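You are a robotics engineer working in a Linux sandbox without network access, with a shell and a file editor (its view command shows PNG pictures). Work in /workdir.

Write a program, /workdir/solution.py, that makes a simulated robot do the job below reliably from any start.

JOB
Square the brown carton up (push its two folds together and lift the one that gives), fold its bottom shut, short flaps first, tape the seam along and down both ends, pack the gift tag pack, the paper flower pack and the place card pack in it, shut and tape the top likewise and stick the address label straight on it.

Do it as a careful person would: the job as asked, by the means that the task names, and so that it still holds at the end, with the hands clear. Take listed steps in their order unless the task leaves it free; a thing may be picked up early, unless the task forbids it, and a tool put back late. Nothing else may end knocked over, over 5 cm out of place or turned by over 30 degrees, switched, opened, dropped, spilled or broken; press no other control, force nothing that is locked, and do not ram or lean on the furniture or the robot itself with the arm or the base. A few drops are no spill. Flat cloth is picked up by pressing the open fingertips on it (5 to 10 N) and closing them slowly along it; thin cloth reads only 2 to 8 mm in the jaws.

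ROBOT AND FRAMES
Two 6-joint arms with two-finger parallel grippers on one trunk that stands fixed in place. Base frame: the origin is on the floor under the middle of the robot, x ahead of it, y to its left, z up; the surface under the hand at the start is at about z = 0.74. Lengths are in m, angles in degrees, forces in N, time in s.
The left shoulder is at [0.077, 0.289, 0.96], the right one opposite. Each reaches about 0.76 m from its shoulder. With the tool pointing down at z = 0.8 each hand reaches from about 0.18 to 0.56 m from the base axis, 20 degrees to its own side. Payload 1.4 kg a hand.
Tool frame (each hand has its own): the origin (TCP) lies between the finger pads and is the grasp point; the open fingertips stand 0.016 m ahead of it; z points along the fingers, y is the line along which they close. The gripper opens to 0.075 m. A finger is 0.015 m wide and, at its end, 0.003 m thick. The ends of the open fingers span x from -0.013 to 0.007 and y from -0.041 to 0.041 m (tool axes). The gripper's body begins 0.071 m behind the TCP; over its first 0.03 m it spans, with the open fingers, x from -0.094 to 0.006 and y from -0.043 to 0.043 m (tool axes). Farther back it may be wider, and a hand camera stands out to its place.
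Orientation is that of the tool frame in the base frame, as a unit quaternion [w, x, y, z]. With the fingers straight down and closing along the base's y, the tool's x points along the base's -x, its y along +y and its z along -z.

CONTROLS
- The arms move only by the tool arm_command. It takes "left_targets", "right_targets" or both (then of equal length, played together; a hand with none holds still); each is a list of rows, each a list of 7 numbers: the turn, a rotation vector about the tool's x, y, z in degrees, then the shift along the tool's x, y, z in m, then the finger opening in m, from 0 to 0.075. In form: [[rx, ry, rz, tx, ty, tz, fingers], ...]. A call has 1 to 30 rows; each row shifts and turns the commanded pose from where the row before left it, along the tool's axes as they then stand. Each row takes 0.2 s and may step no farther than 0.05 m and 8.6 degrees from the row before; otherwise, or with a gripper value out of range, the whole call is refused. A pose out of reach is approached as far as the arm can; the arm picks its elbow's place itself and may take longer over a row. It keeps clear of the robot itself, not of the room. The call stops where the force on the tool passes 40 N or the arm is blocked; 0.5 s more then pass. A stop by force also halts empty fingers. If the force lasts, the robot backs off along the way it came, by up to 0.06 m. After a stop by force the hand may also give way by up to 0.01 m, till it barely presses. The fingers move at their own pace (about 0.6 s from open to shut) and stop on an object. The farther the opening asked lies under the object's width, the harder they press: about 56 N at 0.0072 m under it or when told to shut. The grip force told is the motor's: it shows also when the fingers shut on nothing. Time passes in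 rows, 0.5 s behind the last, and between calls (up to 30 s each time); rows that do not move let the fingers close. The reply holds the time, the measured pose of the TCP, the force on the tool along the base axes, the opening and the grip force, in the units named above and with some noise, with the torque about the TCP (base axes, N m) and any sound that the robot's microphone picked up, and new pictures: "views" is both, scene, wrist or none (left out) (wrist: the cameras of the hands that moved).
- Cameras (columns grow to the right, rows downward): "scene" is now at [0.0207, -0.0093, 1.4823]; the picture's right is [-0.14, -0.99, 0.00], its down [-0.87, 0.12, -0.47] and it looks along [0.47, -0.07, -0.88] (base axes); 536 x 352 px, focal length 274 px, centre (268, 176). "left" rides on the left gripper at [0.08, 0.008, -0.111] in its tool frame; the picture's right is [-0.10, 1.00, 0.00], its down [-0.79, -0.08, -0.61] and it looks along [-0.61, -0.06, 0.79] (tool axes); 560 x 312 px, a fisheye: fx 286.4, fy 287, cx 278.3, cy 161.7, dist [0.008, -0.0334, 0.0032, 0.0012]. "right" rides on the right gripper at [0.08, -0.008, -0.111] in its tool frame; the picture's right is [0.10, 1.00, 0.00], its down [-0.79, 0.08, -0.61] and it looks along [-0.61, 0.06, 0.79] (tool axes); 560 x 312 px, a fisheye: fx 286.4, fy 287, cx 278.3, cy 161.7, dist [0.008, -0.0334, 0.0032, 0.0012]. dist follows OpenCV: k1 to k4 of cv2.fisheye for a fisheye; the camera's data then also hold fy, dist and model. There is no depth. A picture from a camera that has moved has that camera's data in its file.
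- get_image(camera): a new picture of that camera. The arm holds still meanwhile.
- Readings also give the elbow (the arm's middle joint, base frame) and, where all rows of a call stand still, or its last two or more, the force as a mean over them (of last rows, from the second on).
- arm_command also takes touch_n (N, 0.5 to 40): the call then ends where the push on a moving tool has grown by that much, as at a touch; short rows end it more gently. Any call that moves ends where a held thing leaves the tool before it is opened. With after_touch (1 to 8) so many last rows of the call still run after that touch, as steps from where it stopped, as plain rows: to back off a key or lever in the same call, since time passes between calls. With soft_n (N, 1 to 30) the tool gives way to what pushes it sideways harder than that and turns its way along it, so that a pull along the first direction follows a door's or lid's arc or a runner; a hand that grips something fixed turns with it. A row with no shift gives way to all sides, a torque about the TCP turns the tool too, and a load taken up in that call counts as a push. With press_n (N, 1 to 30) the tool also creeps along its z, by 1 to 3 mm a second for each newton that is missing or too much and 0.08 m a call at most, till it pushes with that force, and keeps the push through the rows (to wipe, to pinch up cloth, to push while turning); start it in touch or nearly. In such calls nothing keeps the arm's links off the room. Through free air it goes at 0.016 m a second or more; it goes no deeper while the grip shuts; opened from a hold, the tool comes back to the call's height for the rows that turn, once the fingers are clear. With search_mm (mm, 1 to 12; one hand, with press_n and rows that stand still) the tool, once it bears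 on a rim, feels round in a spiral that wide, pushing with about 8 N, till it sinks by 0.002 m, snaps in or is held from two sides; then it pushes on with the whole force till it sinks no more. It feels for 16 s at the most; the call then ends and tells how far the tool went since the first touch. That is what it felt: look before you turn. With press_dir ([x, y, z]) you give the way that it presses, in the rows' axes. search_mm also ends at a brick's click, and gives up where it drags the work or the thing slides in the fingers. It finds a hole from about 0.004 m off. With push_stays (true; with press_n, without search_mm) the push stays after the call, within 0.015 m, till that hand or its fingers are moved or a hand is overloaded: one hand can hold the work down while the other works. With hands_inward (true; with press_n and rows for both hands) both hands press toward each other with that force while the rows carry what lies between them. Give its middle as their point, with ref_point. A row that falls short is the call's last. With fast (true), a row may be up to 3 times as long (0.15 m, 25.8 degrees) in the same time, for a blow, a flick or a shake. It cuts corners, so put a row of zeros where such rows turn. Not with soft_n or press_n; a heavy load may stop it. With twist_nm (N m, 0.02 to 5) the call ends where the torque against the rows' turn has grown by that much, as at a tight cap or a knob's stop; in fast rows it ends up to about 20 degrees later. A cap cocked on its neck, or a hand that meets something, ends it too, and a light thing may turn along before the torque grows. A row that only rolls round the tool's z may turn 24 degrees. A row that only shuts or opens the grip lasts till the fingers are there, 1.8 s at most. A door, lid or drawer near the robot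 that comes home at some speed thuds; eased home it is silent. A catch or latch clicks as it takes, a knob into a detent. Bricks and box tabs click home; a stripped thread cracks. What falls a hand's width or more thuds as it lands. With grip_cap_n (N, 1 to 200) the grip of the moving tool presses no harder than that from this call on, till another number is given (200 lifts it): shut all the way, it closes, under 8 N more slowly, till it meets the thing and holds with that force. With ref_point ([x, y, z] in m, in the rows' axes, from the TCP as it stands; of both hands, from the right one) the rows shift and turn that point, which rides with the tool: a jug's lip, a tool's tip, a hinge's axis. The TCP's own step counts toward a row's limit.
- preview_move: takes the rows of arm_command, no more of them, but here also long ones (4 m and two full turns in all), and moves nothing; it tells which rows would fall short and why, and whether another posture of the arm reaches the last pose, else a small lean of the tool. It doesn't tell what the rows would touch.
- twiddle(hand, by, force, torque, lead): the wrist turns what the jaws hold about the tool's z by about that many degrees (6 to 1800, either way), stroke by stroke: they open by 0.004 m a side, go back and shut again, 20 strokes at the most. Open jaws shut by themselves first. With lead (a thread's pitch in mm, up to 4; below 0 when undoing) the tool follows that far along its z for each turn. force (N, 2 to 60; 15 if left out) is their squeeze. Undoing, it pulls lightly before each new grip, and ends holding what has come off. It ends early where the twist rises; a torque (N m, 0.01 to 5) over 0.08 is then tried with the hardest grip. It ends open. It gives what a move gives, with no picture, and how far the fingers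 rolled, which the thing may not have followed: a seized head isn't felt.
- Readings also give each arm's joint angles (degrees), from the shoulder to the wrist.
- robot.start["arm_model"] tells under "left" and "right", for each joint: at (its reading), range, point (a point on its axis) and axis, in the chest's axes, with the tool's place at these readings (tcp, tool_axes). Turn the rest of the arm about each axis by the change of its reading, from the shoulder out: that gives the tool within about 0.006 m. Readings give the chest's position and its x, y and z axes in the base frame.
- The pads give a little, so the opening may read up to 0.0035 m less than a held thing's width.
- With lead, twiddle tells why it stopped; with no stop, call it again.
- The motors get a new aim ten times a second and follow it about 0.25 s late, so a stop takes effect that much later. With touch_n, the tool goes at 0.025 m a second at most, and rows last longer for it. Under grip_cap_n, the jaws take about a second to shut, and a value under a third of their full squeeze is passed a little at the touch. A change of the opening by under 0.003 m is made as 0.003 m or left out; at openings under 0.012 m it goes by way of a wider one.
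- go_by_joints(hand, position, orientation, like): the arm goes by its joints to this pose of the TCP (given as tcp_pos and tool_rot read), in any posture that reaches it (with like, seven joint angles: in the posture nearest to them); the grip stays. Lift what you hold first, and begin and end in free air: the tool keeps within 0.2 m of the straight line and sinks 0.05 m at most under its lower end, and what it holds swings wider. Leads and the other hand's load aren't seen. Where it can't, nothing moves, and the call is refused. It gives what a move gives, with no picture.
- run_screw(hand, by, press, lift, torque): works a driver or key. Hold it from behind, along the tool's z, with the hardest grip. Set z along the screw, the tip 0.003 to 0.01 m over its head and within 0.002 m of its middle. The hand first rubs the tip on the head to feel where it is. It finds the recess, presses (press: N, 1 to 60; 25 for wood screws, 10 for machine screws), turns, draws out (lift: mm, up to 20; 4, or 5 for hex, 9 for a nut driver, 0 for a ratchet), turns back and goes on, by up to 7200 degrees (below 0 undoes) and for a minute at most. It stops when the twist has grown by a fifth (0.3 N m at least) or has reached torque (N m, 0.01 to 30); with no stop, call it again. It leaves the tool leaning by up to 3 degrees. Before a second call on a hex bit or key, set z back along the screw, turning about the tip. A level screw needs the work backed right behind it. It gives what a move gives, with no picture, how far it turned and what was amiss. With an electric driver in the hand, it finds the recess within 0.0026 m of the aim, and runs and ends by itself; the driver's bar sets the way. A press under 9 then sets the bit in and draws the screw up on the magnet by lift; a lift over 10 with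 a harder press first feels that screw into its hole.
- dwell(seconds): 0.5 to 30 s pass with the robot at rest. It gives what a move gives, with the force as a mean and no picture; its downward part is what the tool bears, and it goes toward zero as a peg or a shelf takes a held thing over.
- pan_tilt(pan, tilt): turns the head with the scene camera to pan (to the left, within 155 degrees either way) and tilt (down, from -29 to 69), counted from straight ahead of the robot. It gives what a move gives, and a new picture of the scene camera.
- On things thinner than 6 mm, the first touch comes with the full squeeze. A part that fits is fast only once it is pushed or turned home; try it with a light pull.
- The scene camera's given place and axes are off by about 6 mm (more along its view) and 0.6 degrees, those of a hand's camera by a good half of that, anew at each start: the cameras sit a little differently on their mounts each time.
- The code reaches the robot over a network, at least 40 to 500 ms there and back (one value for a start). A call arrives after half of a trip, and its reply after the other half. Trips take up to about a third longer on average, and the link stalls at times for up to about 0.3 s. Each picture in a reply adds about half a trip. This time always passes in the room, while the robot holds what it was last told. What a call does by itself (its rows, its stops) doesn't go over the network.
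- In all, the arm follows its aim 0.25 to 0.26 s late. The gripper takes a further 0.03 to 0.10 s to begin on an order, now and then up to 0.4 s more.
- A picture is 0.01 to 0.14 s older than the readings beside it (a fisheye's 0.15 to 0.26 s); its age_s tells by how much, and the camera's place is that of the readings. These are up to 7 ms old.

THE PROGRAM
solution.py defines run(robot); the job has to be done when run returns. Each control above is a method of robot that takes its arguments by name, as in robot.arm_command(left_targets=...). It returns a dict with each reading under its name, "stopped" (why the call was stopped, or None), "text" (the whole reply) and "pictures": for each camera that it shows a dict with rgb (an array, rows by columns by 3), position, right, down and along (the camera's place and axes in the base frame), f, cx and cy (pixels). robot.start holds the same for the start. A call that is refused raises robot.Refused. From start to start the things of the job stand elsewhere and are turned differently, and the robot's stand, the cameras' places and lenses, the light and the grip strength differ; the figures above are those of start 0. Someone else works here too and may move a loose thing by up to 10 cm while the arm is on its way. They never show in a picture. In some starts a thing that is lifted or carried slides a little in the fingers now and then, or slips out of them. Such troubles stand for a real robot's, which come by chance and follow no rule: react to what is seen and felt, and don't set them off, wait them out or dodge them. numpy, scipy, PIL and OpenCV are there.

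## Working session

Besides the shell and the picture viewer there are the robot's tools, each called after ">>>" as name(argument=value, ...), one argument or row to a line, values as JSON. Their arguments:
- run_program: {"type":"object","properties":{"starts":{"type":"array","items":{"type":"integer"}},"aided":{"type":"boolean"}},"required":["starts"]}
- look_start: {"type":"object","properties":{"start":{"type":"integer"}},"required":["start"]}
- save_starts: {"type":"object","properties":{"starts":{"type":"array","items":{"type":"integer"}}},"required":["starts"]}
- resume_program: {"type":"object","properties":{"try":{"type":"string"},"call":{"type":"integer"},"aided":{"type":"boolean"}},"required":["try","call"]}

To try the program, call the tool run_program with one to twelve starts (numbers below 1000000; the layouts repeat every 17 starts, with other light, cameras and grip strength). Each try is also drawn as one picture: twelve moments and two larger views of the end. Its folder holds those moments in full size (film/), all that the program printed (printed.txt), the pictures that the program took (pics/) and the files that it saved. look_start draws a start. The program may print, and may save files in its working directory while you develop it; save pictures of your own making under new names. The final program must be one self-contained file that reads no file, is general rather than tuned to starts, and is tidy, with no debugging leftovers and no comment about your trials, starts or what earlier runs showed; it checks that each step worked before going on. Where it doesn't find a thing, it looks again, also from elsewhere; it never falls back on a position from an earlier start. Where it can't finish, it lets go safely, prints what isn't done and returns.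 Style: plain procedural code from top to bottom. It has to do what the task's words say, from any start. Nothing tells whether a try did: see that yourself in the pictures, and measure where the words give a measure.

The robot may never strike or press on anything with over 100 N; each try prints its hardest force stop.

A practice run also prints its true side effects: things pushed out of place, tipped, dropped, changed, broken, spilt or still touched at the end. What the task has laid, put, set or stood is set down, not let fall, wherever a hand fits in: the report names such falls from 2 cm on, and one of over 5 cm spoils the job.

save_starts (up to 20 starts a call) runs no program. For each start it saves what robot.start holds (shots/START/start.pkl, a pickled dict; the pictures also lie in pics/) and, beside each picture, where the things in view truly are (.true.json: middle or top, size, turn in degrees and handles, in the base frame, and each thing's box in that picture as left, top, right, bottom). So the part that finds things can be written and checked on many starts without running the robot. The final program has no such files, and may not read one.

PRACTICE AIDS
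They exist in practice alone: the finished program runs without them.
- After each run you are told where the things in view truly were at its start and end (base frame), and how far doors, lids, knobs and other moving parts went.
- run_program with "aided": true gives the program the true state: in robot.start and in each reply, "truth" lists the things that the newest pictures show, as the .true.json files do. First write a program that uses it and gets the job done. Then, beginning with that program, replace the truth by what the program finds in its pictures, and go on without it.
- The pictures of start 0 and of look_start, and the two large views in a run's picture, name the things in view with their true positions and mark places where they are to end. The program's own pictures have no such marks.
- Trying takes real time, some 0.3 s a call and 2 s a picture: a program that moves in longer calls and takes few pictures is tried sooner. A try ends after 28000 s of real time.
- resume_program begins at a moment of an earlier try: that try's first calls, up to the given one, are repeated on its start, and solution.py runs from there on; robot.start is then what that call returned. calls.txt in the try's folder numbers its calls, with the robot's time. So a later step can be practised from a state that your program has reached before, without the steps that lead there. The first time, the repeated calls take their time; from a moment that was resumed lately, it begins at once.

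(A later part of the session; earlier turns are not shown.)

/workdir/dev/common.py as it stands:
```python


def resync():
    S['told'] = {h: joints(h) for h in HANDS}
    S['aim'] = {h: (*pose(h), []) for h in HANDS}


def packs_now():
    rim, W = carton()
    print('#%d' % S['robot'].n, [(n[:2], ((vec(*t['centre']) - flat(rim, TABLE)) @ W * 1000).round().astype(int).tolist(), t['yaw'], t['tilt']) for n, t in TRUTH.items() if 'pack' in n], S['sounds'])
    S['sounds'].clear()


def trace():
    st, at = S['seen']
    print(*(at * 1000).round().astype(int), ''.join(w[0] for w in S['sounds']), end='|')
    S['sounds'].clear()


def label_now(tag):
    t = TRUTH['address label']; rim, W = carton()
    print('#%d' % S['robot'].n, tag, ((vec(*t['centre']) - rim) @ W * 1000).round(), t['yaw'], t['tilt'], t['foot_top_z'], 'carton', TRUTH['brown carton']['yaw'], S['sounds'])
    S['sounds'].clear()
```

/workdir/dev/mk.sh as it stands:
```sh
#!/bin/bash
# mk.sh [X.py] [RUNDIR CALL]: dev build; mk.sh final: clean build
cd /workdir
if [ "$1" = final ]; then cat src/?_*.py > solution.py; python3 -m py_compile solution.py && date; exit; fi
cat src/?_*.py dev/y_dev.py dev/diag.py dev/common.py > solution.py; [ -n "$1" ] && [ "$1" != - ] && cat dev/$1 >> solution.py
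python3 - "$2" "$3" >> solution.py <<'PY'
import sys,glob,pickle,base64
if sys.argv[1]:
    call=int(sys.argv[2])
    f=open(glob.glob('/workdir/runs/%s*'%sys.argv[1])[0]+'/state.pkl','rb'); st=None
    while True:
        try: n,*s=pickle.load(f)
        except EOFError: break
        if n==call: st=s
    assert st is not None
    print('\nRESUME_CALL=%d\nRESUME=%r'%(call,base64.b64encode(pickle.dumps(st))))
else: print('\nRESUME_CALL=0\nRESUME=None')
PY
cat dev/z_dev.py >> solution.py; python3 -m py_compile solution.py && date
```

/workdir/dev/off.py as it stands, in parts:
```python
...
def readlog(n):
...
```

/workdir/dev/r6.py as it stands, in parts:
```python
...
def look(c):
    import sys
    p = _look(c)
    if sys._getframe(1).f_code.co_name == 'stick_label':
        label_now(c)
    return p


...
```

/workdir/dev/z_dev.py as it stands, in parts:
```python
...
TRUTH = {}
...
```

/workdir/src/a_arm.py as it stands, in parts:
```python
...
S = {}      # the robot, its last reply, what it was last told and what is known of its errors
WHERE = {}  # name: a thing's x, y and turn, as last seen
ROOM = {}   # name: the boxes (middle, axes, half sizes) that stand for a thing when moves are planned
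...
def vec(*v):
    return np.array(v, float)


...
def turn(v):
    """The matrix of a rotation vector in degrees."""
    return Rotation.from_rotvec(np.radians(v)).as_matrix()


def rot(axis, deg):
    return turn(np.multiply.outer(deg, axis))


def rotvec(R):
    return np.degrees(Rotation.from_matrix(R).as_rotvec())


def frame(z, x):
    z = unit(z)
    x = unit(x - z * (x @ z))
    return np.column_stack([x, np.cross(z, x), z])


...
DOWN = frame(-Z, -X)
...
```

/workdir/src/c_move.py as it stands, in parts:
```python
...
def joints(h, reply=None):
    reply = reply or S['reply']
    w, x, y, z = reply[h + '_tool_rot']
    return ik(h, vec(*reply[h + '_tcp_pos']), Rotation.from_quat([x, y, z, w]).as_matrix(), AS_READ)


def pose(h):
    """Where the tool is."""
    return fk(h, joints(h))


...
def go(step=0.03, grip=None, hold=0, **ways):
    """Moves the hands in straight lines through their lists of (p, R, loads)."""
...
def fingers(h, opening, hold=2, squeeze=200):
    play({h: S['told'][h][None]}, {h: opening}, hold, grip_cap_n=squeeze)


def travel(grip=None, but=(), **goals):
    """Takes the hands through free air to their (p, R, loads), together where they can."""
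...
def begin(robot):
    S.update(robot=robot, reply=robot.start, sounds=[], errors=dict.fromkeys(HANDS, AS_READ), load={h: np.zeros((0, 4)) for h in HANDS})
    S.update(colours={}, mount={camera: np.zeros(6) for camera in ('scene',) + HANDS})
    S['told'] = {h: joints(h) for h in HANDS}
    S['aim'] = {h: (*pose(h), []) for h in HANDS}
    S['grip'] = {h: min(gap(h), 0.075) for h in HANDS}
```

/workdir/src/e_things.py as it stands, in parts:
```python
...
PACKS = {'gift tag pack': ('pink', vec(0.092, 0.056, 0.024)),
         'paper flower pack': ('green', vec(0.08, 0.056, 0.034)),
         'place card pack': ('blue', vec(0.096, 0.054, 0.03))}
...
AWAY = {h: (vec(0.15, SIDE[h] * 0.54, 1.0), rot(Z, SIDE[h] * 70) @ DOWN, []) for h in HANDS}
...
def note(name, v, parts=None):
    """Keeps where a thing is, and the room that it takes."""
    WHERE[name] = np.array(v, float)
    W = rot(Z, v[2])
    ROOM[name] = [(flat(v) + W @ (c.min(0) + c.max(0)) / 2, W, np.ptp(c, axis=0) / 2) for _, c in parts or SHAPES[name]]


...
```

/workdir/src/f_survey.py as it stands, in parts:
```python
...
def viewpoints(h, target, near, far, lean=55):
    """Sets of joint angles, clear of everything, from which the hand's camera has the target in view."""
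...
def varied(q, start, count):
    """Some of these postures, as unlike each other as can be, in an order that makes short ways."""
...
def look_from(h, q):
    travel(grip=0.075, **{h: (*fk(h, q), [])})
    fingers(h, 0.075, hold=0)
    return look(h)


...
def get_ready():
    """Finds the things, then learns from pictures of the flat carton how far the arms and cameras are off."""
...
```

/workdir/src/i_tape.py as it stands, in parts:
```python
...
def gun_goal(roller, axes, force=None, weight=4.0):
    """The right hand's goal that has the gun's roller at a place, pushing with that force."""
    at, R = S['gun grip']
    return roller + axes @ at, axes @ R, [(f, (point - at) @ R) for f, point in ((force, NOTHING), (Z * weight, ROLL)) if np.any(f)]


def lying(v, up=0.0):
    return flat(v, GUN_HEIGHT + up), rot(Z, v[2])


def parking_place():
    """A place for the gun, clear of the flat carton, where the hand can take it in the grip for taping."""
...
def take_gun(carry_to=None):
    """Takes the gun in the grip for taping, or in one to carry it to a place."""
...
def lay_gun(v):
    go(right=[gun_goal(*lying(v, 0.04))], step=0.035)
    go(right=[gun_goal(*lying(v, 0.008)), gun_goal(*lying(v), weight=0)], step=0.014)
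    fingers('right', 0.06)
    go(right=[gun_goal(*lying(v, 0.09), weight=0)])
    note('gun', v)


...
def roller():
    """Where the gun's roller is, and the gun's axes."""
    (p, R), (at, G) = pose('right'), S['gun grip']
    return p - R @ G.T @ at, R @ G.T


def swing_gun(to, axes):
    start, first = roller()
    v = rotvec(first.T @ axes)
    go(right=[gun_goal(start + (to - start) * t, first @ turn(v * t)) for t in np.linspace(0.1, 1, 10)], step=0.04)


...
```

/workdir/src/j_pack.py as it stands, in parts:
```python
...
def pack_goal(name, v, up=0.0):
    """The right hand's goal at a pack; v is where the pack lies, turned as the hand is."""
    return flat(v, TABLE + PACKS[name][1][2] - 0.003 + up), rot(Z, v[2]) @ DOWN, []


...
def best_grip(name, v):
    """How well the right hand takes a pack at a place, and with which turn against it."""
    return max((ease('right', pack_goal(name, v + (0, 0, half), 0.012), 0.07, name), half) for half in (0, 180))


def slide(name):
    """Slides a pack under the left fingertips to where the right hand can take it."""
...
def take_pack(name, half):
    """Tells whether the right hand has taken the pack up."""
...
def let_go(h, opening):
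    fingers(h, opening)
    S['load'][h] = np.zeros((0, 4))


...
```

```bash
cd /workdir && cat dev/y_dev.py dev/z_dev.py dev/lg.py dev/off.py dev/v.py dev/ed.py; cat dev/dry.py; ls runs | tail -12; ls runs/076*9/ | head -20
```

```text
import pickle as _pk, base64 as _b64
np.set_printoptions(precision=4, suppress=True, linewidth=200)
TRUTH = {}


class Proxy:
    """Dev only: counts and logs calls, keeps the program's state before each of them."""

    def __init__(self, robot):
        self.r = robot
        self.start = robot.start
        self.n = RESUME_CALL
        TRUTH.update({t['name']: t for t in robot.start.get('truth', [])})

    def keep(self):
        st = {k: v for k, v in S.items() if k not in ('robot', 'reply')}
        with open('state.pkl', 'ab') as f:
            _pk.dump((self.n, st, ROOM, TRUTH, WHERE), f)

    def __getattr__(self, name):
        f = getattr(self.r, name)
        if name == 'Refused':
            return f

        def call(**kw):
            self.keep()
            r = f(**kw)
            self.n += 1
            TRUTH.update({t['name']: t for t in r.get('truth', [])})
            import sys
            fr = sys._getframe(1); tags = []
            while fr:
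                tags.append('%s:%d' % (fr.f_code.co_name, fr.f_lineno)); fr = fr.f_back
            with open('log.pkl', 'ab') as g:
                _pk.dump(dict(n=self.n, name=name, kw=kw, tags=tags, aim=dict(S.get('aim', {})), errors=dict(S.get('errors', {})), reply={k: v for k, v in r.items() if k != 'pictures'},
                              pics={c: {a: b for a, b in p.items() if a != 'rgb'} for c, p in r.get('pictures', {}).items()}), g)
            odd = [l for l in r['text'].split('\n') if not l.startswith(('t:', 'left_', 'right_', 'chest', 'head', 'left joints', 'right joints', 'pictures', 'stops so far', 'heard'))]
            if odd and name == 'arm_command' and not r['stopped']:
                print('  #%d' % self.n, [t for t in tags[:6] if t.split(':')[0] not in ('call', 'play', 'go', 'travel')][:2], ' | '.join(odd)[:150])
            return r
        return call


_begin, _run = begin, run


def begin(robot):
    _begin(robot)
    if RESUME:
        st, room, tr, wh = _pk.loads(_b64.b64decode(RESUME))
        S.update(st); ROOM.update(room); WHERE.update(wh); TRUTH.update({**tr, **TRUTH})


def run(robot):
    p = Proxy(robot)
    try:
        _run(p)
    except Exception as e:
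        import traceback
        print('EXC', repr(e)[:130], [(f.name, f.lineno) for f in traceback.extract_tb(e.__traceback__)][1:6])
    p.keep()

# lg.py RUN from to : per call, aim-vs-reached tip, forces, joints
exec(open('/workdir/dev/off.py').read())
import sys
L=readlog(sys.argv[1]); a,b=int(sys.argv[2]),int(sys.argv[3])
for e in L:
    if a<=e['n']<=b and e['name'] in('arm_command','dwell'):
        S['errors']=e['errors']; out=[]
        for h in HANDS:
            if e['name']=='dwell' or h+'_targets' in e['kw']:
                q=joints(h,e['reply']); p,R=fk(h,q); P,Q,_=e['aim'][h]; t=p+R@TIP
                out.append('%s tip %s d%s r%.0f F%s g%.4f q%s'%(h[0],t.round(3),((t-P-Q@TIP)*1000).round().astype(int),np.linalg.norm(rotvec(R@Q.T)),np.round(e['reply'][h+'_ft_force']).astype(int),e['reply'][h+'_finger_gap'],q.round().astype(int)[1:4]))
        print(e['n'],[t for t in e['tags'] if t.split(':')[0] not in ('call','play','go','both')][0],' | '.join(out),heard(e['reply']) or '')
import json, glob, pickle, os, time
for _f in sorted(glob.glob('/workdir/src/?_*.py')): exec(compile(open(_f).read(),_f,'exec'))
from PIL import Image
np.set_printoptions(precision=4, suppress=True, linewidth=200)
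def reset():
    S.clear(); ROOM.clear(); WHERE.clear()
    S.update(errors=dict.fromkeys(HANDS,AS_READ), load={h: np.zeros((0, 4)) for h in HANDS}, colours={}, mount={c: np.zeros(6) for c in ('scene',)+HANDS}, grip=dict.fromkeys(HANDS,0.075), sounds=[])
reset()
def rd(n): return glob.glob('/workdir/runs/%s*'%n)[0]
def readlog(n):
    f=open(rd(n)+'/log.pkl','rb'); L=[]
    while True:
        try: L.append(pickle.load(f))
        except EOFError: break
    for a,b in zip(L,L[1:]): b['reply']={**{k:v for k,v in a['reply'].items() if k!='truth'},**b['reply']}
    files={}
    for g in sorted(glob.glob(rd(n)+'/pics/*.png')):
        b=os.path.basename(g)
        if not b.startswith('000_'): files.setdefault(b[:-4].split('_')[1],[]).append(g)
    for c in files:
        E=[e for e in L if c in e['pics']]
        for e,g in zip(E[::-1],files[c][::-1]): e['pics'][c]['file']=g
    return L
def picof(e,c=None):
    c=c or list(e['pics'])[0]
    p=dict(e['pics'][c]); p['rgb']=np.asarray(Image.open(p['file']).convert('RGB'))
    return develop(c,dict(e['reply'],pictures={c:p}))
def truth(e): return {t['name']:t for t in e['reply'].get('truth',[])}
def stateat(n,call):
    f=open(rd(n)+'/state.pkl','rb')
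    while True:
        k,st,room,tr,*wh=pickle.load(f)
        if k==call:
            S.update(st); ROOM.clear(); ROOM.update(room)
            if wh: WHERE.clear(); WHERE.update(wh[0])
            return tr
def save(im,n='a'): Image.fromarray(np.ascontiguousarray(im)).save('/workdir/pics/%s.png'%n)
def overlay(pic,parts,sc=1,edges=None,col=(0,255,0)):
    im=cv2.resize(pic['rgb'],None,fx=sc,fy=sc,interpolation=cv2.INTER_CUBIC).copy()
    t=np.linspace(0,1,9)[:,None]
    for _,c in parts:
        for a,b in rim_edges(pic,c):
            px=(np.clip(project(pic,c[a]*t+c[b]*(1-t)),-2000,2000)+0.5)*sc-0.5
            cv2.polylines(im,[np.round(px*8).astype(np.int32)],False,col,1,cv2.LINE_AA,3)
    if edges is not None:
        for p in edges[2]: cv2.circle(im,tuple(np.round((p+0.5)*sc-0.5).astype(int).tolist()),1,(255,0,255),-1)
    return im
def tile(ims,cols):
    h=max(i.shape[0] for i in ims); w=max(i.shape[1] for i in ims)
    M=np.zeros((h*((len(ims)+cols-1)//cols),w*cols,3),np.uint8)
    for k,i in enumerate(ims): M[k//cols*h:k//cols*h+i.shape[0],k%cols*w:k%cols*w+i.shape[1]]=i if i.ndim==3 else i[...,None]
    return M
if os.path.exists('/workdir/pics/a.png'): os.remove('/workdir/pics/a.png')
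if os.path.exists('/workdir/dev/lay.pkl'): LAY=pickle.load(open('/workdir/dev/lay.pkl','rb'))
#!/usr/bin/env python3
"""v.py run cols scale sel... ; run = number or 'last'; sel = index into the sorted pictures (after the start's), a:b range, f<k> film; optional @x0,y0,x1,y1"""
import sys, os, glob
from PIL import Image, ImageDraw
run, cols, sc = sys.argv[1], int(sys.argv[2]), float(sys.argv[3])
d = sorted(glob.glob('/workdir/runs/*'))[-1] if run=='last' else glob.glob("/workdir/runs/%s*"%(run if "_" in run else "%03d_"%int(run)))[0]
allp=[f for f in sorted(glob.glob(d+'/pics/*.png')) if not os.path.basename(f).startswith('000_')]
film=sorted(glob.glob(d+'/film/*.png'))
ims=[]
if os.path.exists('/workdir/pics/a.png'): os.remove('/workdir/pics/a.png')
for s in sys.argv[4:]:
    crop=None
    if '@' in s:
        s,c=s.split('@'); crop=[int(v) for v in c.split(',')]
    src=allp
    if s[0]=='f': src=film; s=s[1:]
    elif s[0] in 'slr':
        src=[f for f in allp if {'s':'scene','l':'left','r':'right'}[s[0]] in os.path.basename(f)]; s=s[1:]
    elif s[0]=='u':
        src=sorted(f for f in glob.glob(d+'/*.png')+glob.glob(d+'/*.jpg') if not f.endswith('film.png')); s=s[1:]
    fs = src[slice(*[int(v) if v else None for v in s.split(':')])] if ':' in s else [src[int(s)]]
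    for f in fs:
        im=Image.open(f).convert('RGB')
        if crop: im=im.crop(crop)
        im=im.resize((int(im.width*sc),int(im.height*sc)),Image.LANCZOS)
        n=os.path.basename(f)[:-4]
        dr=ImageDraw.Draw(im); dr.rectangle([0,0,6*len(n)+4,12],fill=(0,0,0)); dr.text((2,0),n,fill=(255,255,0))
        ims.append(im)
w=max(i.width for i in ims); h=max(i.height for i in ims)
rows=(len(ims)+cols-1)//cols
M=Image.new('RGB',(w*min(cols,len(ims)),h*rows))
for k,im in enumerate(ims): M.paste(im,((k%cols)*w,(k//cols)*h))
M.save('/workdir/pics/a.png'); print(d,len(allp),M.size)
def sub(f,a,b):
    f='/workdir/'+f
    s=open(f).read(); assert s.count(a)==1,(f,s.count(a),a); open(f,'w').write(s.replace(a,b))
def redef(f,name,new):
    """replace top-level def name by new text"""
    import re
    f='/workdir/'+f; s=open(f).read()
    m=re.search(r'^def %s\(.*?(?=^\S|\Z)'%name,s,re.S|re.M); assert m,name
    m=re.compile(r'^def %s\(.*?\n(?=\n\n\S|\Z)'%name,re.S|re.M).search(s); assert m,name
    open(f,'w').write(s[:m.start()]+new.strip('\n')+'\n'+s[m.end():])
# dry run: mock robot, no vision. usage: exec this, then dry(k, fn)
exec(open('/workdir/dev/off.py').read())
import sys
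class Mock:
    def __init__(s,k):
        s.start=pickle.load(open('/workdir/shots/%d/start.pkl'%k,'rb')); s.t=0; s.n=0
        s.P={h:fk(h,joints(h,s.start),AS_READ) for h in HANDS}; s.g=dict.fromkeys(HANDS,0.075)
    def rep(s):
        r={'stopped':None,'text':'','t':s.t}; s.n+=1
        for h in HANDS:
            x,y,z,w=Rotation.from_matrix(s.P[h][1]).as_quat()
            r.update({h+'_tcp_pos':s.P[h][0],h+'_tool_rot':[w,x,y,z],h+'_finger_gap':max(s.g[h],MOCKGAP.get(h,0.002)),h+'_ft_force':[0,0,0],h+'_gripper_force':50})
        return r
    def arm_command(s,**kw):
        for h in HANDS:
            rows=kw.get(h+'_targets',[])
            assert len(rows)<=30
            for r in rows:
                r=np.array(r); assert np.linalg.norm(r[:3])<=8.6 and np.linalg.norm(r[3:6])<=0.05 and 0<=r[6]<=0.075,r
                p,R=s.P[h]; s.P[h]=(p+R@r[3:6],R@turn(r[:3])); s.g[h]=r[6]
            if rows: n=len(rows)
        s.t+=0.2*n+0.8
        return s.rep()
    def dwell(s,seconds): s.t+=seconds+0.3; return s.rep()
    def get_image(s,camera): s.t+=0.45; return s.rep()
MOCKGAP={}; STAT={}
def who():
    fr=sys._getframe(2)
    while fr.f_code.co_name in ('go','both','travel','approach','<dictcomp>','<listcomp>','<genexpr>','play','fingers','order_for','_play','_order','within_reach'): fr=fr.f_back
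    return fr.f_code.co_name
def stat(key,v):
    d=STAT.setdefault(key,{}); 
    if K not in d or v[0]<d[K][0]: d[K]=v
_order0,_play0=order_for,play
def order_for(h,p,R,loads):
    return _order0(h,p,R,loads)
_reach0=within_reach
def within_reach(h,p,R,pivot,low=JOINT_LOW,high=JOINT_HIGH):
    q=_reach0(h,p,R,pivot,low,high); m=np.minimum(q-low,high-q); j=m.argmin(); P,Q=fk(h,q); e=np.linalg.norm(P+Q@pivot-p-R@pivot)*1000
    stat((who(),h,'lee'),(-round(float(np.linalg.norm(rotvec(R.T@Q)))),'J%d%s%s'%(j+1,'-' if q[j]-low[j]<high[j]-q[j] else '+','!%d'%e if e>2 else '')))
    return q
def play(ways,grips=None,hold=0,**o):
    w=who()
    for h,way in ways.items():
        m,r=balls(h,way,(grips or {}).get(h)); m,r=m[:,3:],r[3:]
        for name in ROOM:
            if 'carton' not in name and not (name in DRYBUT.get(w,())): d=np.min([outside(m,b)-r for b in ROOM[name]],0).min(0); stat((w,h,'room'),(round(1000*float(d.min())),name[:4]+str(d.argmin()+3)))
        d=(outside(m,ROBOT_PLATE)-r).min(0); stat((w,h,'room'),(round(1000*float(d.min())),'plate%d'%(d.argmin()+3)))
    n=len(way); stat((w,'both','arms'),(round(1000*float(arm_gap({h:ways.get(h,np.tile(S['told'][h],(n,1))) for h in HANDS}).min())),''))
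    return _play0(ways,grips,hold,**o)
DRYBUT={}
def look(c): call('get_image',camera=c)
def locate(*a): return True
def has_moved(*a): look('scene'); return False
def watch(*a,**k):
    travel(grip=0.075, **{h: lookout(h) for h in HANDS}); [look(c) for c in 'abc']
GUNS={10:(0.52,-0.64,5),11:(0.54,-0.56,0),14:(0.49,-0.58,10),15:(0.36,-0.41,0),16:(0.48,-0.55,25)}
def dry(k,fn):
    global K
    K=k; reset(); T=LAY[k]; begin(Mock(k))
    c=T['brown carton']; note('flat carton',np.r_[(flat(c['centre'])-rot(Z,c['yaw']+90)@Y*0.075)[:2],c['yaw']+90])
    g=T.get('blue tape gun'); g=(*g['centre'][:2],g['yaw']) if g else GUNS[k]
    note('gun',np.r_[(flat(g)+rot(Z,g[2])@vec(0.141,-0.05,0))[:2],g[2]])
    t=T['address label']; note('feeder',np.r_[(flat(t['centre'])+rot(Z,t['yaw']+90)@X*0.033)[:2],t['yaw']+90])
    for n in PACKS: note(n,np.r_[T[n]['centre'][:2],wrap(T[n]['yaw'],180)])
    far, edge = max(0.58, WHERE['flat carton'][0] + 0.21), WHERE['feeder'][1] - 0.08
    ROOM['beyond'] = [(vec(far + 0.14, edge - 0.3, 0.835), rot(Y, 23), vec(0.09, 0.3, 0.19)),
                      (vec(WHERE['feeder'][0] + 0.35, 0.3, TABLE), np.eye(3), vec(0.2, 0.3, 0.09)),
                      (vec(0.4, min(-0.77, WHERE['gun'][1] - 0.3) - 0.1, 1), np.eye(3), vec(1, 0.1, 1))]
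    S['told']={h:ik(h,*AWAY[h][:2]) for h in HANDS}; S['aim']=dict(AWAY); S['robot'].P={h:AWAY[h][:2] for h in HANDS}
    try: fn()
    except Trouble as e:
        import traceback; print(k,'TROUBLE',e,[(f.name,f.lineno) for f in traceback.extract_tb(e.__traceback__)][1:4])
    return round(S['robot'].t)
def summary(lee=-3,room=15,arms=15):
    for key,d in STAT.items():
        bad={k:v for k,v in d.items() if v[0]<{'lee':lee,'room':room,'arms':arms}[key[2]]}
        if bad: print(*key,' '.join('%d:%d%s'%(k,*v) for k,v in bad.items()))
070_start10
070_start3
070_start9
071_start3
072_start3
073_start3
074_start3
075_start3
076_start0
076_start10
076_start15
076_start9
calls.txt
film
film.png
log.pkl
pics
printed.txt
solution.py
state.pkl
```

```bash
cd /workdir && cat runs/076_start0/printed.txt | cut -c1-400; tail -5 runs/076_start0/calls.txt; python3 - <<'E'
exec(open('/workdir/dev/off.py').read())
L=readlog('076_start0')
for e in L[-4:]:
    print(e['n'],e['name'],e['tags'][:6],len(e['kw'].get('right_targets',[])))
    print(e['reply']['text'][:1200] if e is L[-1] else '')
E
```

```text
#75 t142 square err [ 2 -1] -0.3 sh 2.3 (2, 0.56) [ 0.419 -0.177 -1.319]
deep True
#106 t204 close_end err [ 2 -2] -1.3 sh -0.7 (2, 0.5) [ 0.429 -0.169 -0.291]
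shut True
0 -20 51 t|9 2 12 r|0 26 13 r|1 -42 13 r|-2 -103 13 r|0 -131 -8 |0 -119 -15 r|-4 -119 -61 r|0 -118 -6 |2 -230 56 s|top [72 70 71 70 72 74 71 73 73 72 73 69]
wall [  33   33   32   32 -100]
False
#155 t300 push_round err [-3 -3] 0.5 sh -2.6 (2, 0.53) [  0.429  -0.171 -96.514]
#173 t323 push_round err [-1  2] 0.1 sh -2.6 (2, 0.52) [ 0.433 -0.174  4.119]
1 -20 52 |8 1 11 |-3 27 13 r|1 -42 13 r|0 -103 13 rr|0 -131 -7 |-3 -119 -16 r|-4 -119 -61 r|2 -118 -6 |4 -232 57 s|#203 t382 half_is_taped err [-3  2] 0.1 sh -2.6 (2, 0.56) [ 0.442 -0.172  8.079]
top [76 70 71 71 74 77 78 76 78 77 75 78]
wall [29 28 28 28 30]
True
#256 [('gi', [45, 1, 19], -87.0, 0), ('pa', [-85, 348, 17], -158.0, 0), ('pl', [30, 346, 15], -147.0, 0)] []
#277 [('gi', [41, -1, 19], -89.0, 0), ('pa', [-29, 0, 24], 90.0, 0), ('pl', [30, 346, 15], -147.0, 0)] []
#298 [('gi', [41, -1, 19], -89.0, 0), ('pa', [-29, 0, 24], 90.0, 0), ('pl', [-17, 1, 56], -179.0, 0)] []
deep True
#312 t604 close_end err [-1  2] 0.7 sh -2.6 (2, 0.51) [ 0.416 -0.213  0.688]
shut True
0 -20 50 |11 0 11 |-1 24 13 r|-1 -44 13 rr|2 -104 13 r|-1 -132 -7 |-5 -119 -17 r|-6 -118 -60 rsr|-3 -119 -7 rsr|2 -234 57 s|EXC Trouble('stopped in row 9 (right hand): the held thing left the tool; the commanded pose is now the measured one') [('run', 1570), ('close_end', 1538), ('tape_half', 1264), ('swing_gun', 1228), ('go', 337)]
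340 665.8 s arm_command
341 667.6 s arm_command
342 669.6 s arm_command
343 671.6 s arm_command
344 674.3 s arm_command
341 arm_command ['call:242', 'play:276', 'go:337', 'roll:1234', 'tape_half:1262', 'close_end:1538'] 6

342 arm_command ['call:242', 'play:276', 'go:337', 'roll:1234', 'tape_half:1262', 'close_end:1538'] 7

343 arm_command ['call:242', 'play:276', 'go:337', 'roll:1234', 'tape_half:1263', 'close_end:1538'] 7

344 arm_command ['call:242', 'play:276', 'go:337', 'swing_gun:1228', 'tape_half:1264', 'close_end:1538'] 20
t: 674.3
left_tcp_pos: [0.4137, -0.0603, 0.8786]
left_tool_rot: [0.113, 0.029, 0.93, -0.35]
left_ft_force: [-0.4, 0.1, -0.4]
left_ft_torque: [0.03, 0.01, -0.03]
left_finger_gap: 0.0
left_gripper_force: 41.8
left_joint angles: [34.4, 34.7, 0.0, 94.1, 15.3, 64.3, 39.3]
left_elbow: [0.2009, 0.204, 1.1771]
right_tcp_pos: [0.4464, -0.6457, 0.9909]
right_tool_rot: [0.553, 0.516, 0.654, 0.011]
right_ft_force: [0.0, 0.6, 0.1]
right_ft_torque: [0.02, -0.01, 0.0]
right_finger_gap: 0.0
right_gripper_force: 43.3
right_joint angles: [-47.7, 14.0, 0.0, 113.2, -14.0, 80.3, 35.3]
right_elbow: [0.1161, -0.362, 1.216]
right joints allow a turn about the tool's z of: [80.0, -150.0]
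chest position: [-0.0, -0.0001, 0.9599]
chest axes: [[1.0, 0.0, 0.0], [0.0, 1.0, 0.0], [0.0, 0.0, 1.0]]
head pan, tilt: [-15.0, 60.0]
stopped in row 9 (right hand): the held thing left the tool; the commanded pose is now the measured one
```

```bash
cd /workdir && grep -l "left the tool" runs/*/printed.txt runs/*/calls.txt 2>/dev/null; ls runs/076_start0/film; python3 dev/v.py 076_start0 2 1 f-3: ; head -c 600 runs/076_start0/calls.txt
```

```text
runs/040_start0/printed.txt
runs/060_start0/printed.txt
runs/076_start0/printed.txt
00_0s.png
01_50s.png
02_116s.png
03_173s.png
04_229s.png
05_300s.png
06_382s.png
07_413s.png
08_447s.png
09_535s.png
10_628s.png
11_674s.png
/workdir/runs/076_start0 95 (1280, 800)
1 3.0 s arm_command
2 4.2 s pan_tilt
3 10.4 s arm_command
4 11.2 s arm_command
5 11.3 s get_image
6 13.0 s arm_command
7 13.8 s arm_command
8 13.9 s get_image
9 16.1 s arm_command
10 16.9 s arm_command
11 17.0 s get_image
12 22.1 s arm_command
13 22.9 s arm_command
14 22.9 s get_image
15 24.4 s arm_command
16 25.2 s arm_command
17 25.3 s get_image
18 27.0 s arm_command
19 27.8 s arm_command
20 27.9 s get_image
21 34.4 s arm_command
22 37.3 s arm_command
23 38.1 s arm_command
24 38.1 s get_image
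25 40.2 s arm_command
26 41.0 s arm_command
27 41.1 s get_image
28 44.1 s arm_command
29 45.0 s arm_
```

View /workdir/pics/a.png

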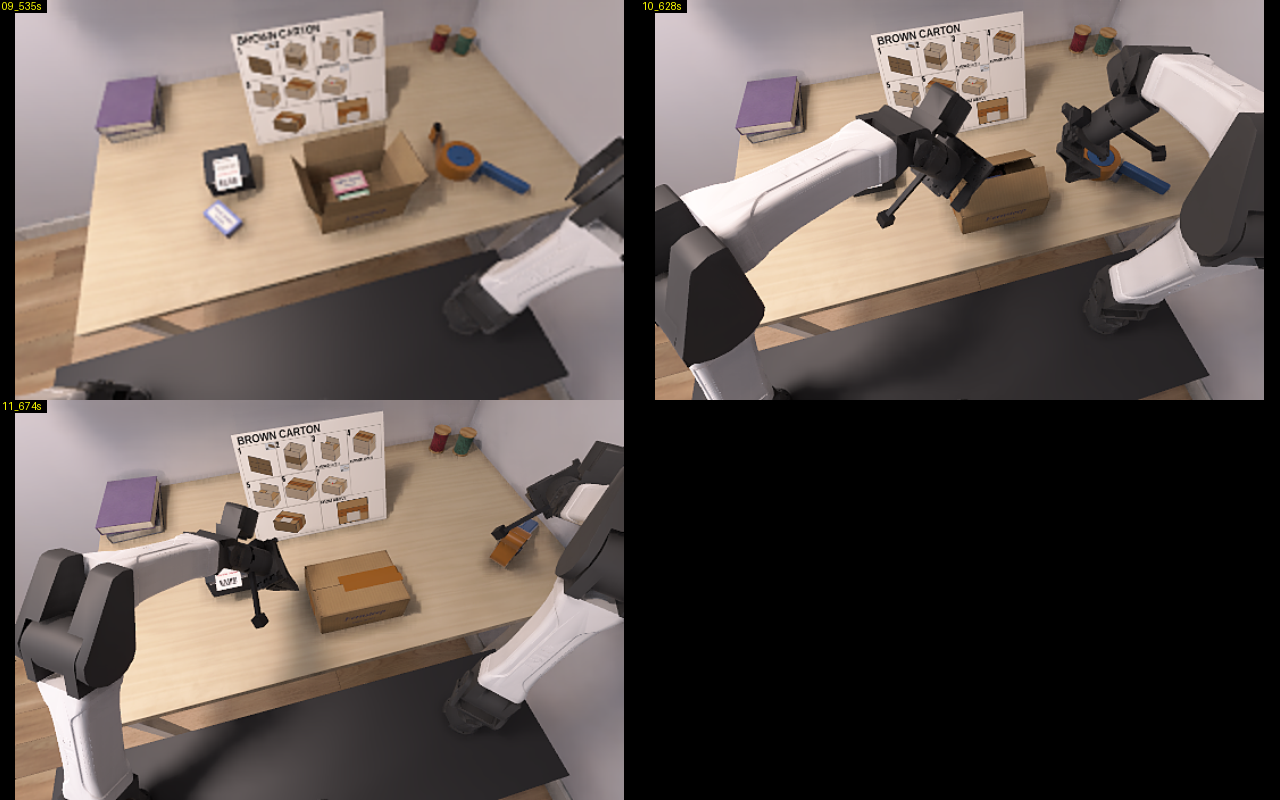

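```bash
cd /workdir && grep -h "left the tool" runs/040_start0/printed.txt runs/060_start0/printed.txt | cut -c1-300; python3 dev/lg.py 076_start0 328 344; python3 - <<'E'
exec(open('/workdir/dev/off.py').read())
for r in ('076_start0','076_start9','076_start10'):
    L=readlog(r)
    print(r,[(e['n'],round(e['reply']['right_gripper_force']),e['reply']['right_finger_gap']) for e in L if any('swing_gun' in t for t in e['tags'])])
E
```

```text
     heard: thud | stopped in row 7 (right hand): the held thing left the tool; the commanded pose is now the measured one
     stopped in row 3 (right hand): the held thing left the tool; the commanded pose is now the measured one
329 take_gun:1188 r tip [ 0.395 -0.608  0.749] d[ 2 -1  3] r0 F[-2  0  0] g0.0599 q[48 85 43] 
330 fingers:341 r tip [ 0.394 -0.607  0.748] d[1 0 2] r0 F[ 1 -2  3] g0.0219 q[48 85 43] 
331 take_gun:1192 r tip [ 0.396 -0.606  0.785] d[ 3  1 -1] r0 F[ 0 -1 -6] g0.0219 q[44 83 48] 
332 swing_gun:1228 r tip [ 0.444 -0.487  1.08 ] d[2 0 2] r0 F[ 2 -3 -4] g0.0219 q[-15 138 -37] 
333 roll:1234 r tip [ 0.44  -0.285  1.073] d[-1  1  0] r0 F[ 0  0 -3] g0.0219 q[-37 152 -29] 
334 roll:1234 r tip [ 0.443 -0.267  1.035] d[ 2 -1 12] r3 F[ 0 -1  1] g0.0219 q[-30 161 -48] 
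335 roll:1234 r tip [ 0.44  -0.24   1.033] d[-1 -4 -2] r1 F[-2 -2  4] g0.0219 q[-29 158 -42] ['rip']
336 roll:1234 r tip [ 0.441 -0.309  1.033] d[-2 -3 -2] r1 F[0 1 1] g0.0219 q[-32 159 -40] ['rip', 'rip']
337 roll:1234 r tip [ 0.445 -0.369  1.033] d[ 1 -3 -2] r1 F[-2  2  1] g0.0219 q[-27 157 -43] ['rip']
338 tape_half:1259 l tip [ 0.416 -0.08   0.802] d[-1  2 -1] r0 F[0 2 1] g0.0000 q[43 96  5] 
339 roll:1234 l tip [ 0.417 -0.096  0.801] d[ 0  0 -2] r0 F[-2  1  0] g0.0000 q[44 93  5] | r tip [ 0.441 -0.399  1.012] d[0 0 1] r0 F[ 0  0 -2] g0.0219 q[-20 159 -53] 
340 roll:1234 l tip [ 0.418 -0.099  0.804] d[ 1 -3  1] r1 F[-2  8 -1] g0.0000 q[44 92  5] | r tip [ 0.44  -0.387  1.001] d[-1  5 -3] r2 F[ 0 -5 -1] g0.0219 q[-18 161 -55] ['rip']
341 roll:1234 l tip [ 0.418 -0.099  0.804] d[ 1 -3  1] r1 F[0 8 0] g0.0000 q[44 92  6] | r tip [ 0.44  -0.387  0.957] d[-1  6 -4] r2 F[-1 -6 -1] g0.0219 q[ -4 166 -75] ['rip', 'snap', 'rip']
342 roll:1234 l tip [ 0.418 -0.099  0.805] d[ 1 -3  2] r1 F[-1  7 -1] g0.0000 q[44 92  6] | r tip [ 0.443 -0.387  1.011] d[ 1  6 -1] r2 F[ 0 -6 -6] g0.0219 q[-20 159 -52] ['rip', 'snap', 'rip']
343 roll:1234 l tip [ 0.417 -0.064  0.86 ] d[ 0  2 -3] r0 F[ 0  0 -2] g0.0000 q[35 94 15] | r tip [ 0.443 -0.498  1.077] d[ 1 -2  3] r1 F[-2  3 -5] g0.0219 q[-12 138 -40] ['snap']
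344 swing_gun:1228 r tip [ 0.467 -0.65   0.965] d[ 71 -46 174] r89 F[0 1 0] g0.0000 q[ 14 113 -14] 
076_start0 [(126, 56, 0.0219), (138, 56, 0.0219), (183, 56, 0.0219), (195, 56, 0.0219), (332, 56, 0.0219), (344, 43, 0.0)]
076_start9 [(134, 60, 0.0217), (146, 60, 0.0217), (191, 60, 0.0217), (203, 60, 0.0217), (346, 60, 0.0217), (358, 60, 0.0217), (394, 60, 0.0217), (406, 60, 0.0217)]
076_start10 [(134, 56, 0.0219), (146, 56, 0.0219), (182, 56, 0.0219), (194, 56, 0.0219), (335, 56, 0.0219), (347, 56, 0.0219), (383, 56, 0.0219), (395, 56, 0.0219)]
```

```bash
cd /workdir && cat > dev/x1.py <<'E'


def rel(name):
    look('scene')
    t = TRUTH[name]; p, R = pose('right')
    return ((vec(*t['centre']) - p) @ R * 1000).round().astype(int).tolist()


def landed(name):
    S['load']['right'] = np.zeros((0, 4))
    fingers('right', 0.075)
    p, R = pose('right')
    go(right=[(p + Z * 0.03, R, [])])
    travel(**AWAY)
    look('scene')
    t = TRUTH[name]
    print('#%d landed' % S['robot'].n, {k: v for k, v in t.items() if k in ('centre', 'yaw', 'tilt', 'foot_top_z')}, S['sounds'])
    S['sounds'].clear()
    if t['centre'][2] > 0.7:
        ROOM['dropped' + name] = [(vec(*t['centre']), np.eye(3), vec(0.1, 0.1, 0.06) if 'gun' in name else vec(0.04, 0.04, 0.03))]
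        views = viewpoints('right', vec(*t['centre']), 0.22, 0.3, 40)
        for q in varied(views, joints('right'), 3 if 'gun' in name else 1):
            look_from('right', q)
        travel(**AWAY)


def run(robot):
    begin(robot)
    get_ready()
    rng = np.random.default_rng(int(WHERE['gun'][0] * 1e6))
    park = parking_place()
    rim = vec(0.43, -0.17, 0.833)
    axes = frame(-X, vec(0, 0.105, -1))
    try:
        take_gun(park)
        lay_gun(park)
        for k in range(5):
            take_gun()
            parked = WHERE['gun']
            swing_gun(rim + vec(0, -0.22, 0.055), axes)
            go(right=[gun_goal(rim + vec(0, -0.02, 0.05), axes)])
            a = rel('blue tape gun')
            go(right=[gun_goal(rim + vec(0, -0.23, 0.055), axes)], step=0.02)
            print(a, rel('blue tape gun'), end=' ')
            if k == 4:
                t = rng.uniform(0, 0.75)
                (s, first), (to, last) = roller(), lying(parked, 0.045)
                go(right=[gun_goal(s + (to - s) * u, first @ turn(rotvec(first.T @ last) * u)) for u in np.linspace(0, t, 8)], step=0.04)
                print('\ndrop at %.2f' % t)
                fingers('right', 0.06)
                break
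            swing_gun(*lying(parked, 0.045))
            lay_gun(parked)
    except Trouble as e:
        print('\nTROUBLE t%.0f' % S['reply']['t'], str(e)[:70], pose('right')[0].round(3))
    landed('blue tape gun')
    name = max(PACKS, key=lambda n: best_grip(n, WHERE[n])[0])
    if best_grip(name, WHERE[name])[0] < 2:
        slide(name)
    try:
        for k in range(4):
            half = best_grip(name, WHERE[name])[1]
            if not take_pack(name, half):
                print('missed', name)
                continue
            v = WHERE[name] + (0, 0, half)
            a = rel(name)
            travel(right=(vec(0.42, -0.2, 0.93), rot(Y, -15) @ rot(Z, -90) @ DOWN, []))
            print(a, rel(name), end=' ')
            look('right')
            if k == 3:
                break
            travel(right=pack_goal(name, v, 0.05))
            go(right=[pack_goal(name, v, 0.01), pack_goal(name, v, 0)], step=0.015)
            let_go('right', 0.072)
            go(right=[pack_goal(name, v, 0.08)])
            note(name, WHERE[name])
    except Trouble as e:
        print('\nTROUBLE t%.0f' % S['reply']['t'], str(e)[:70], pose('right')[0].round(3))
    landed(name)
E
dev/mk.sh x1.py
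```

```text
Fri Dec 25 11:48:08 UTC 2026
```

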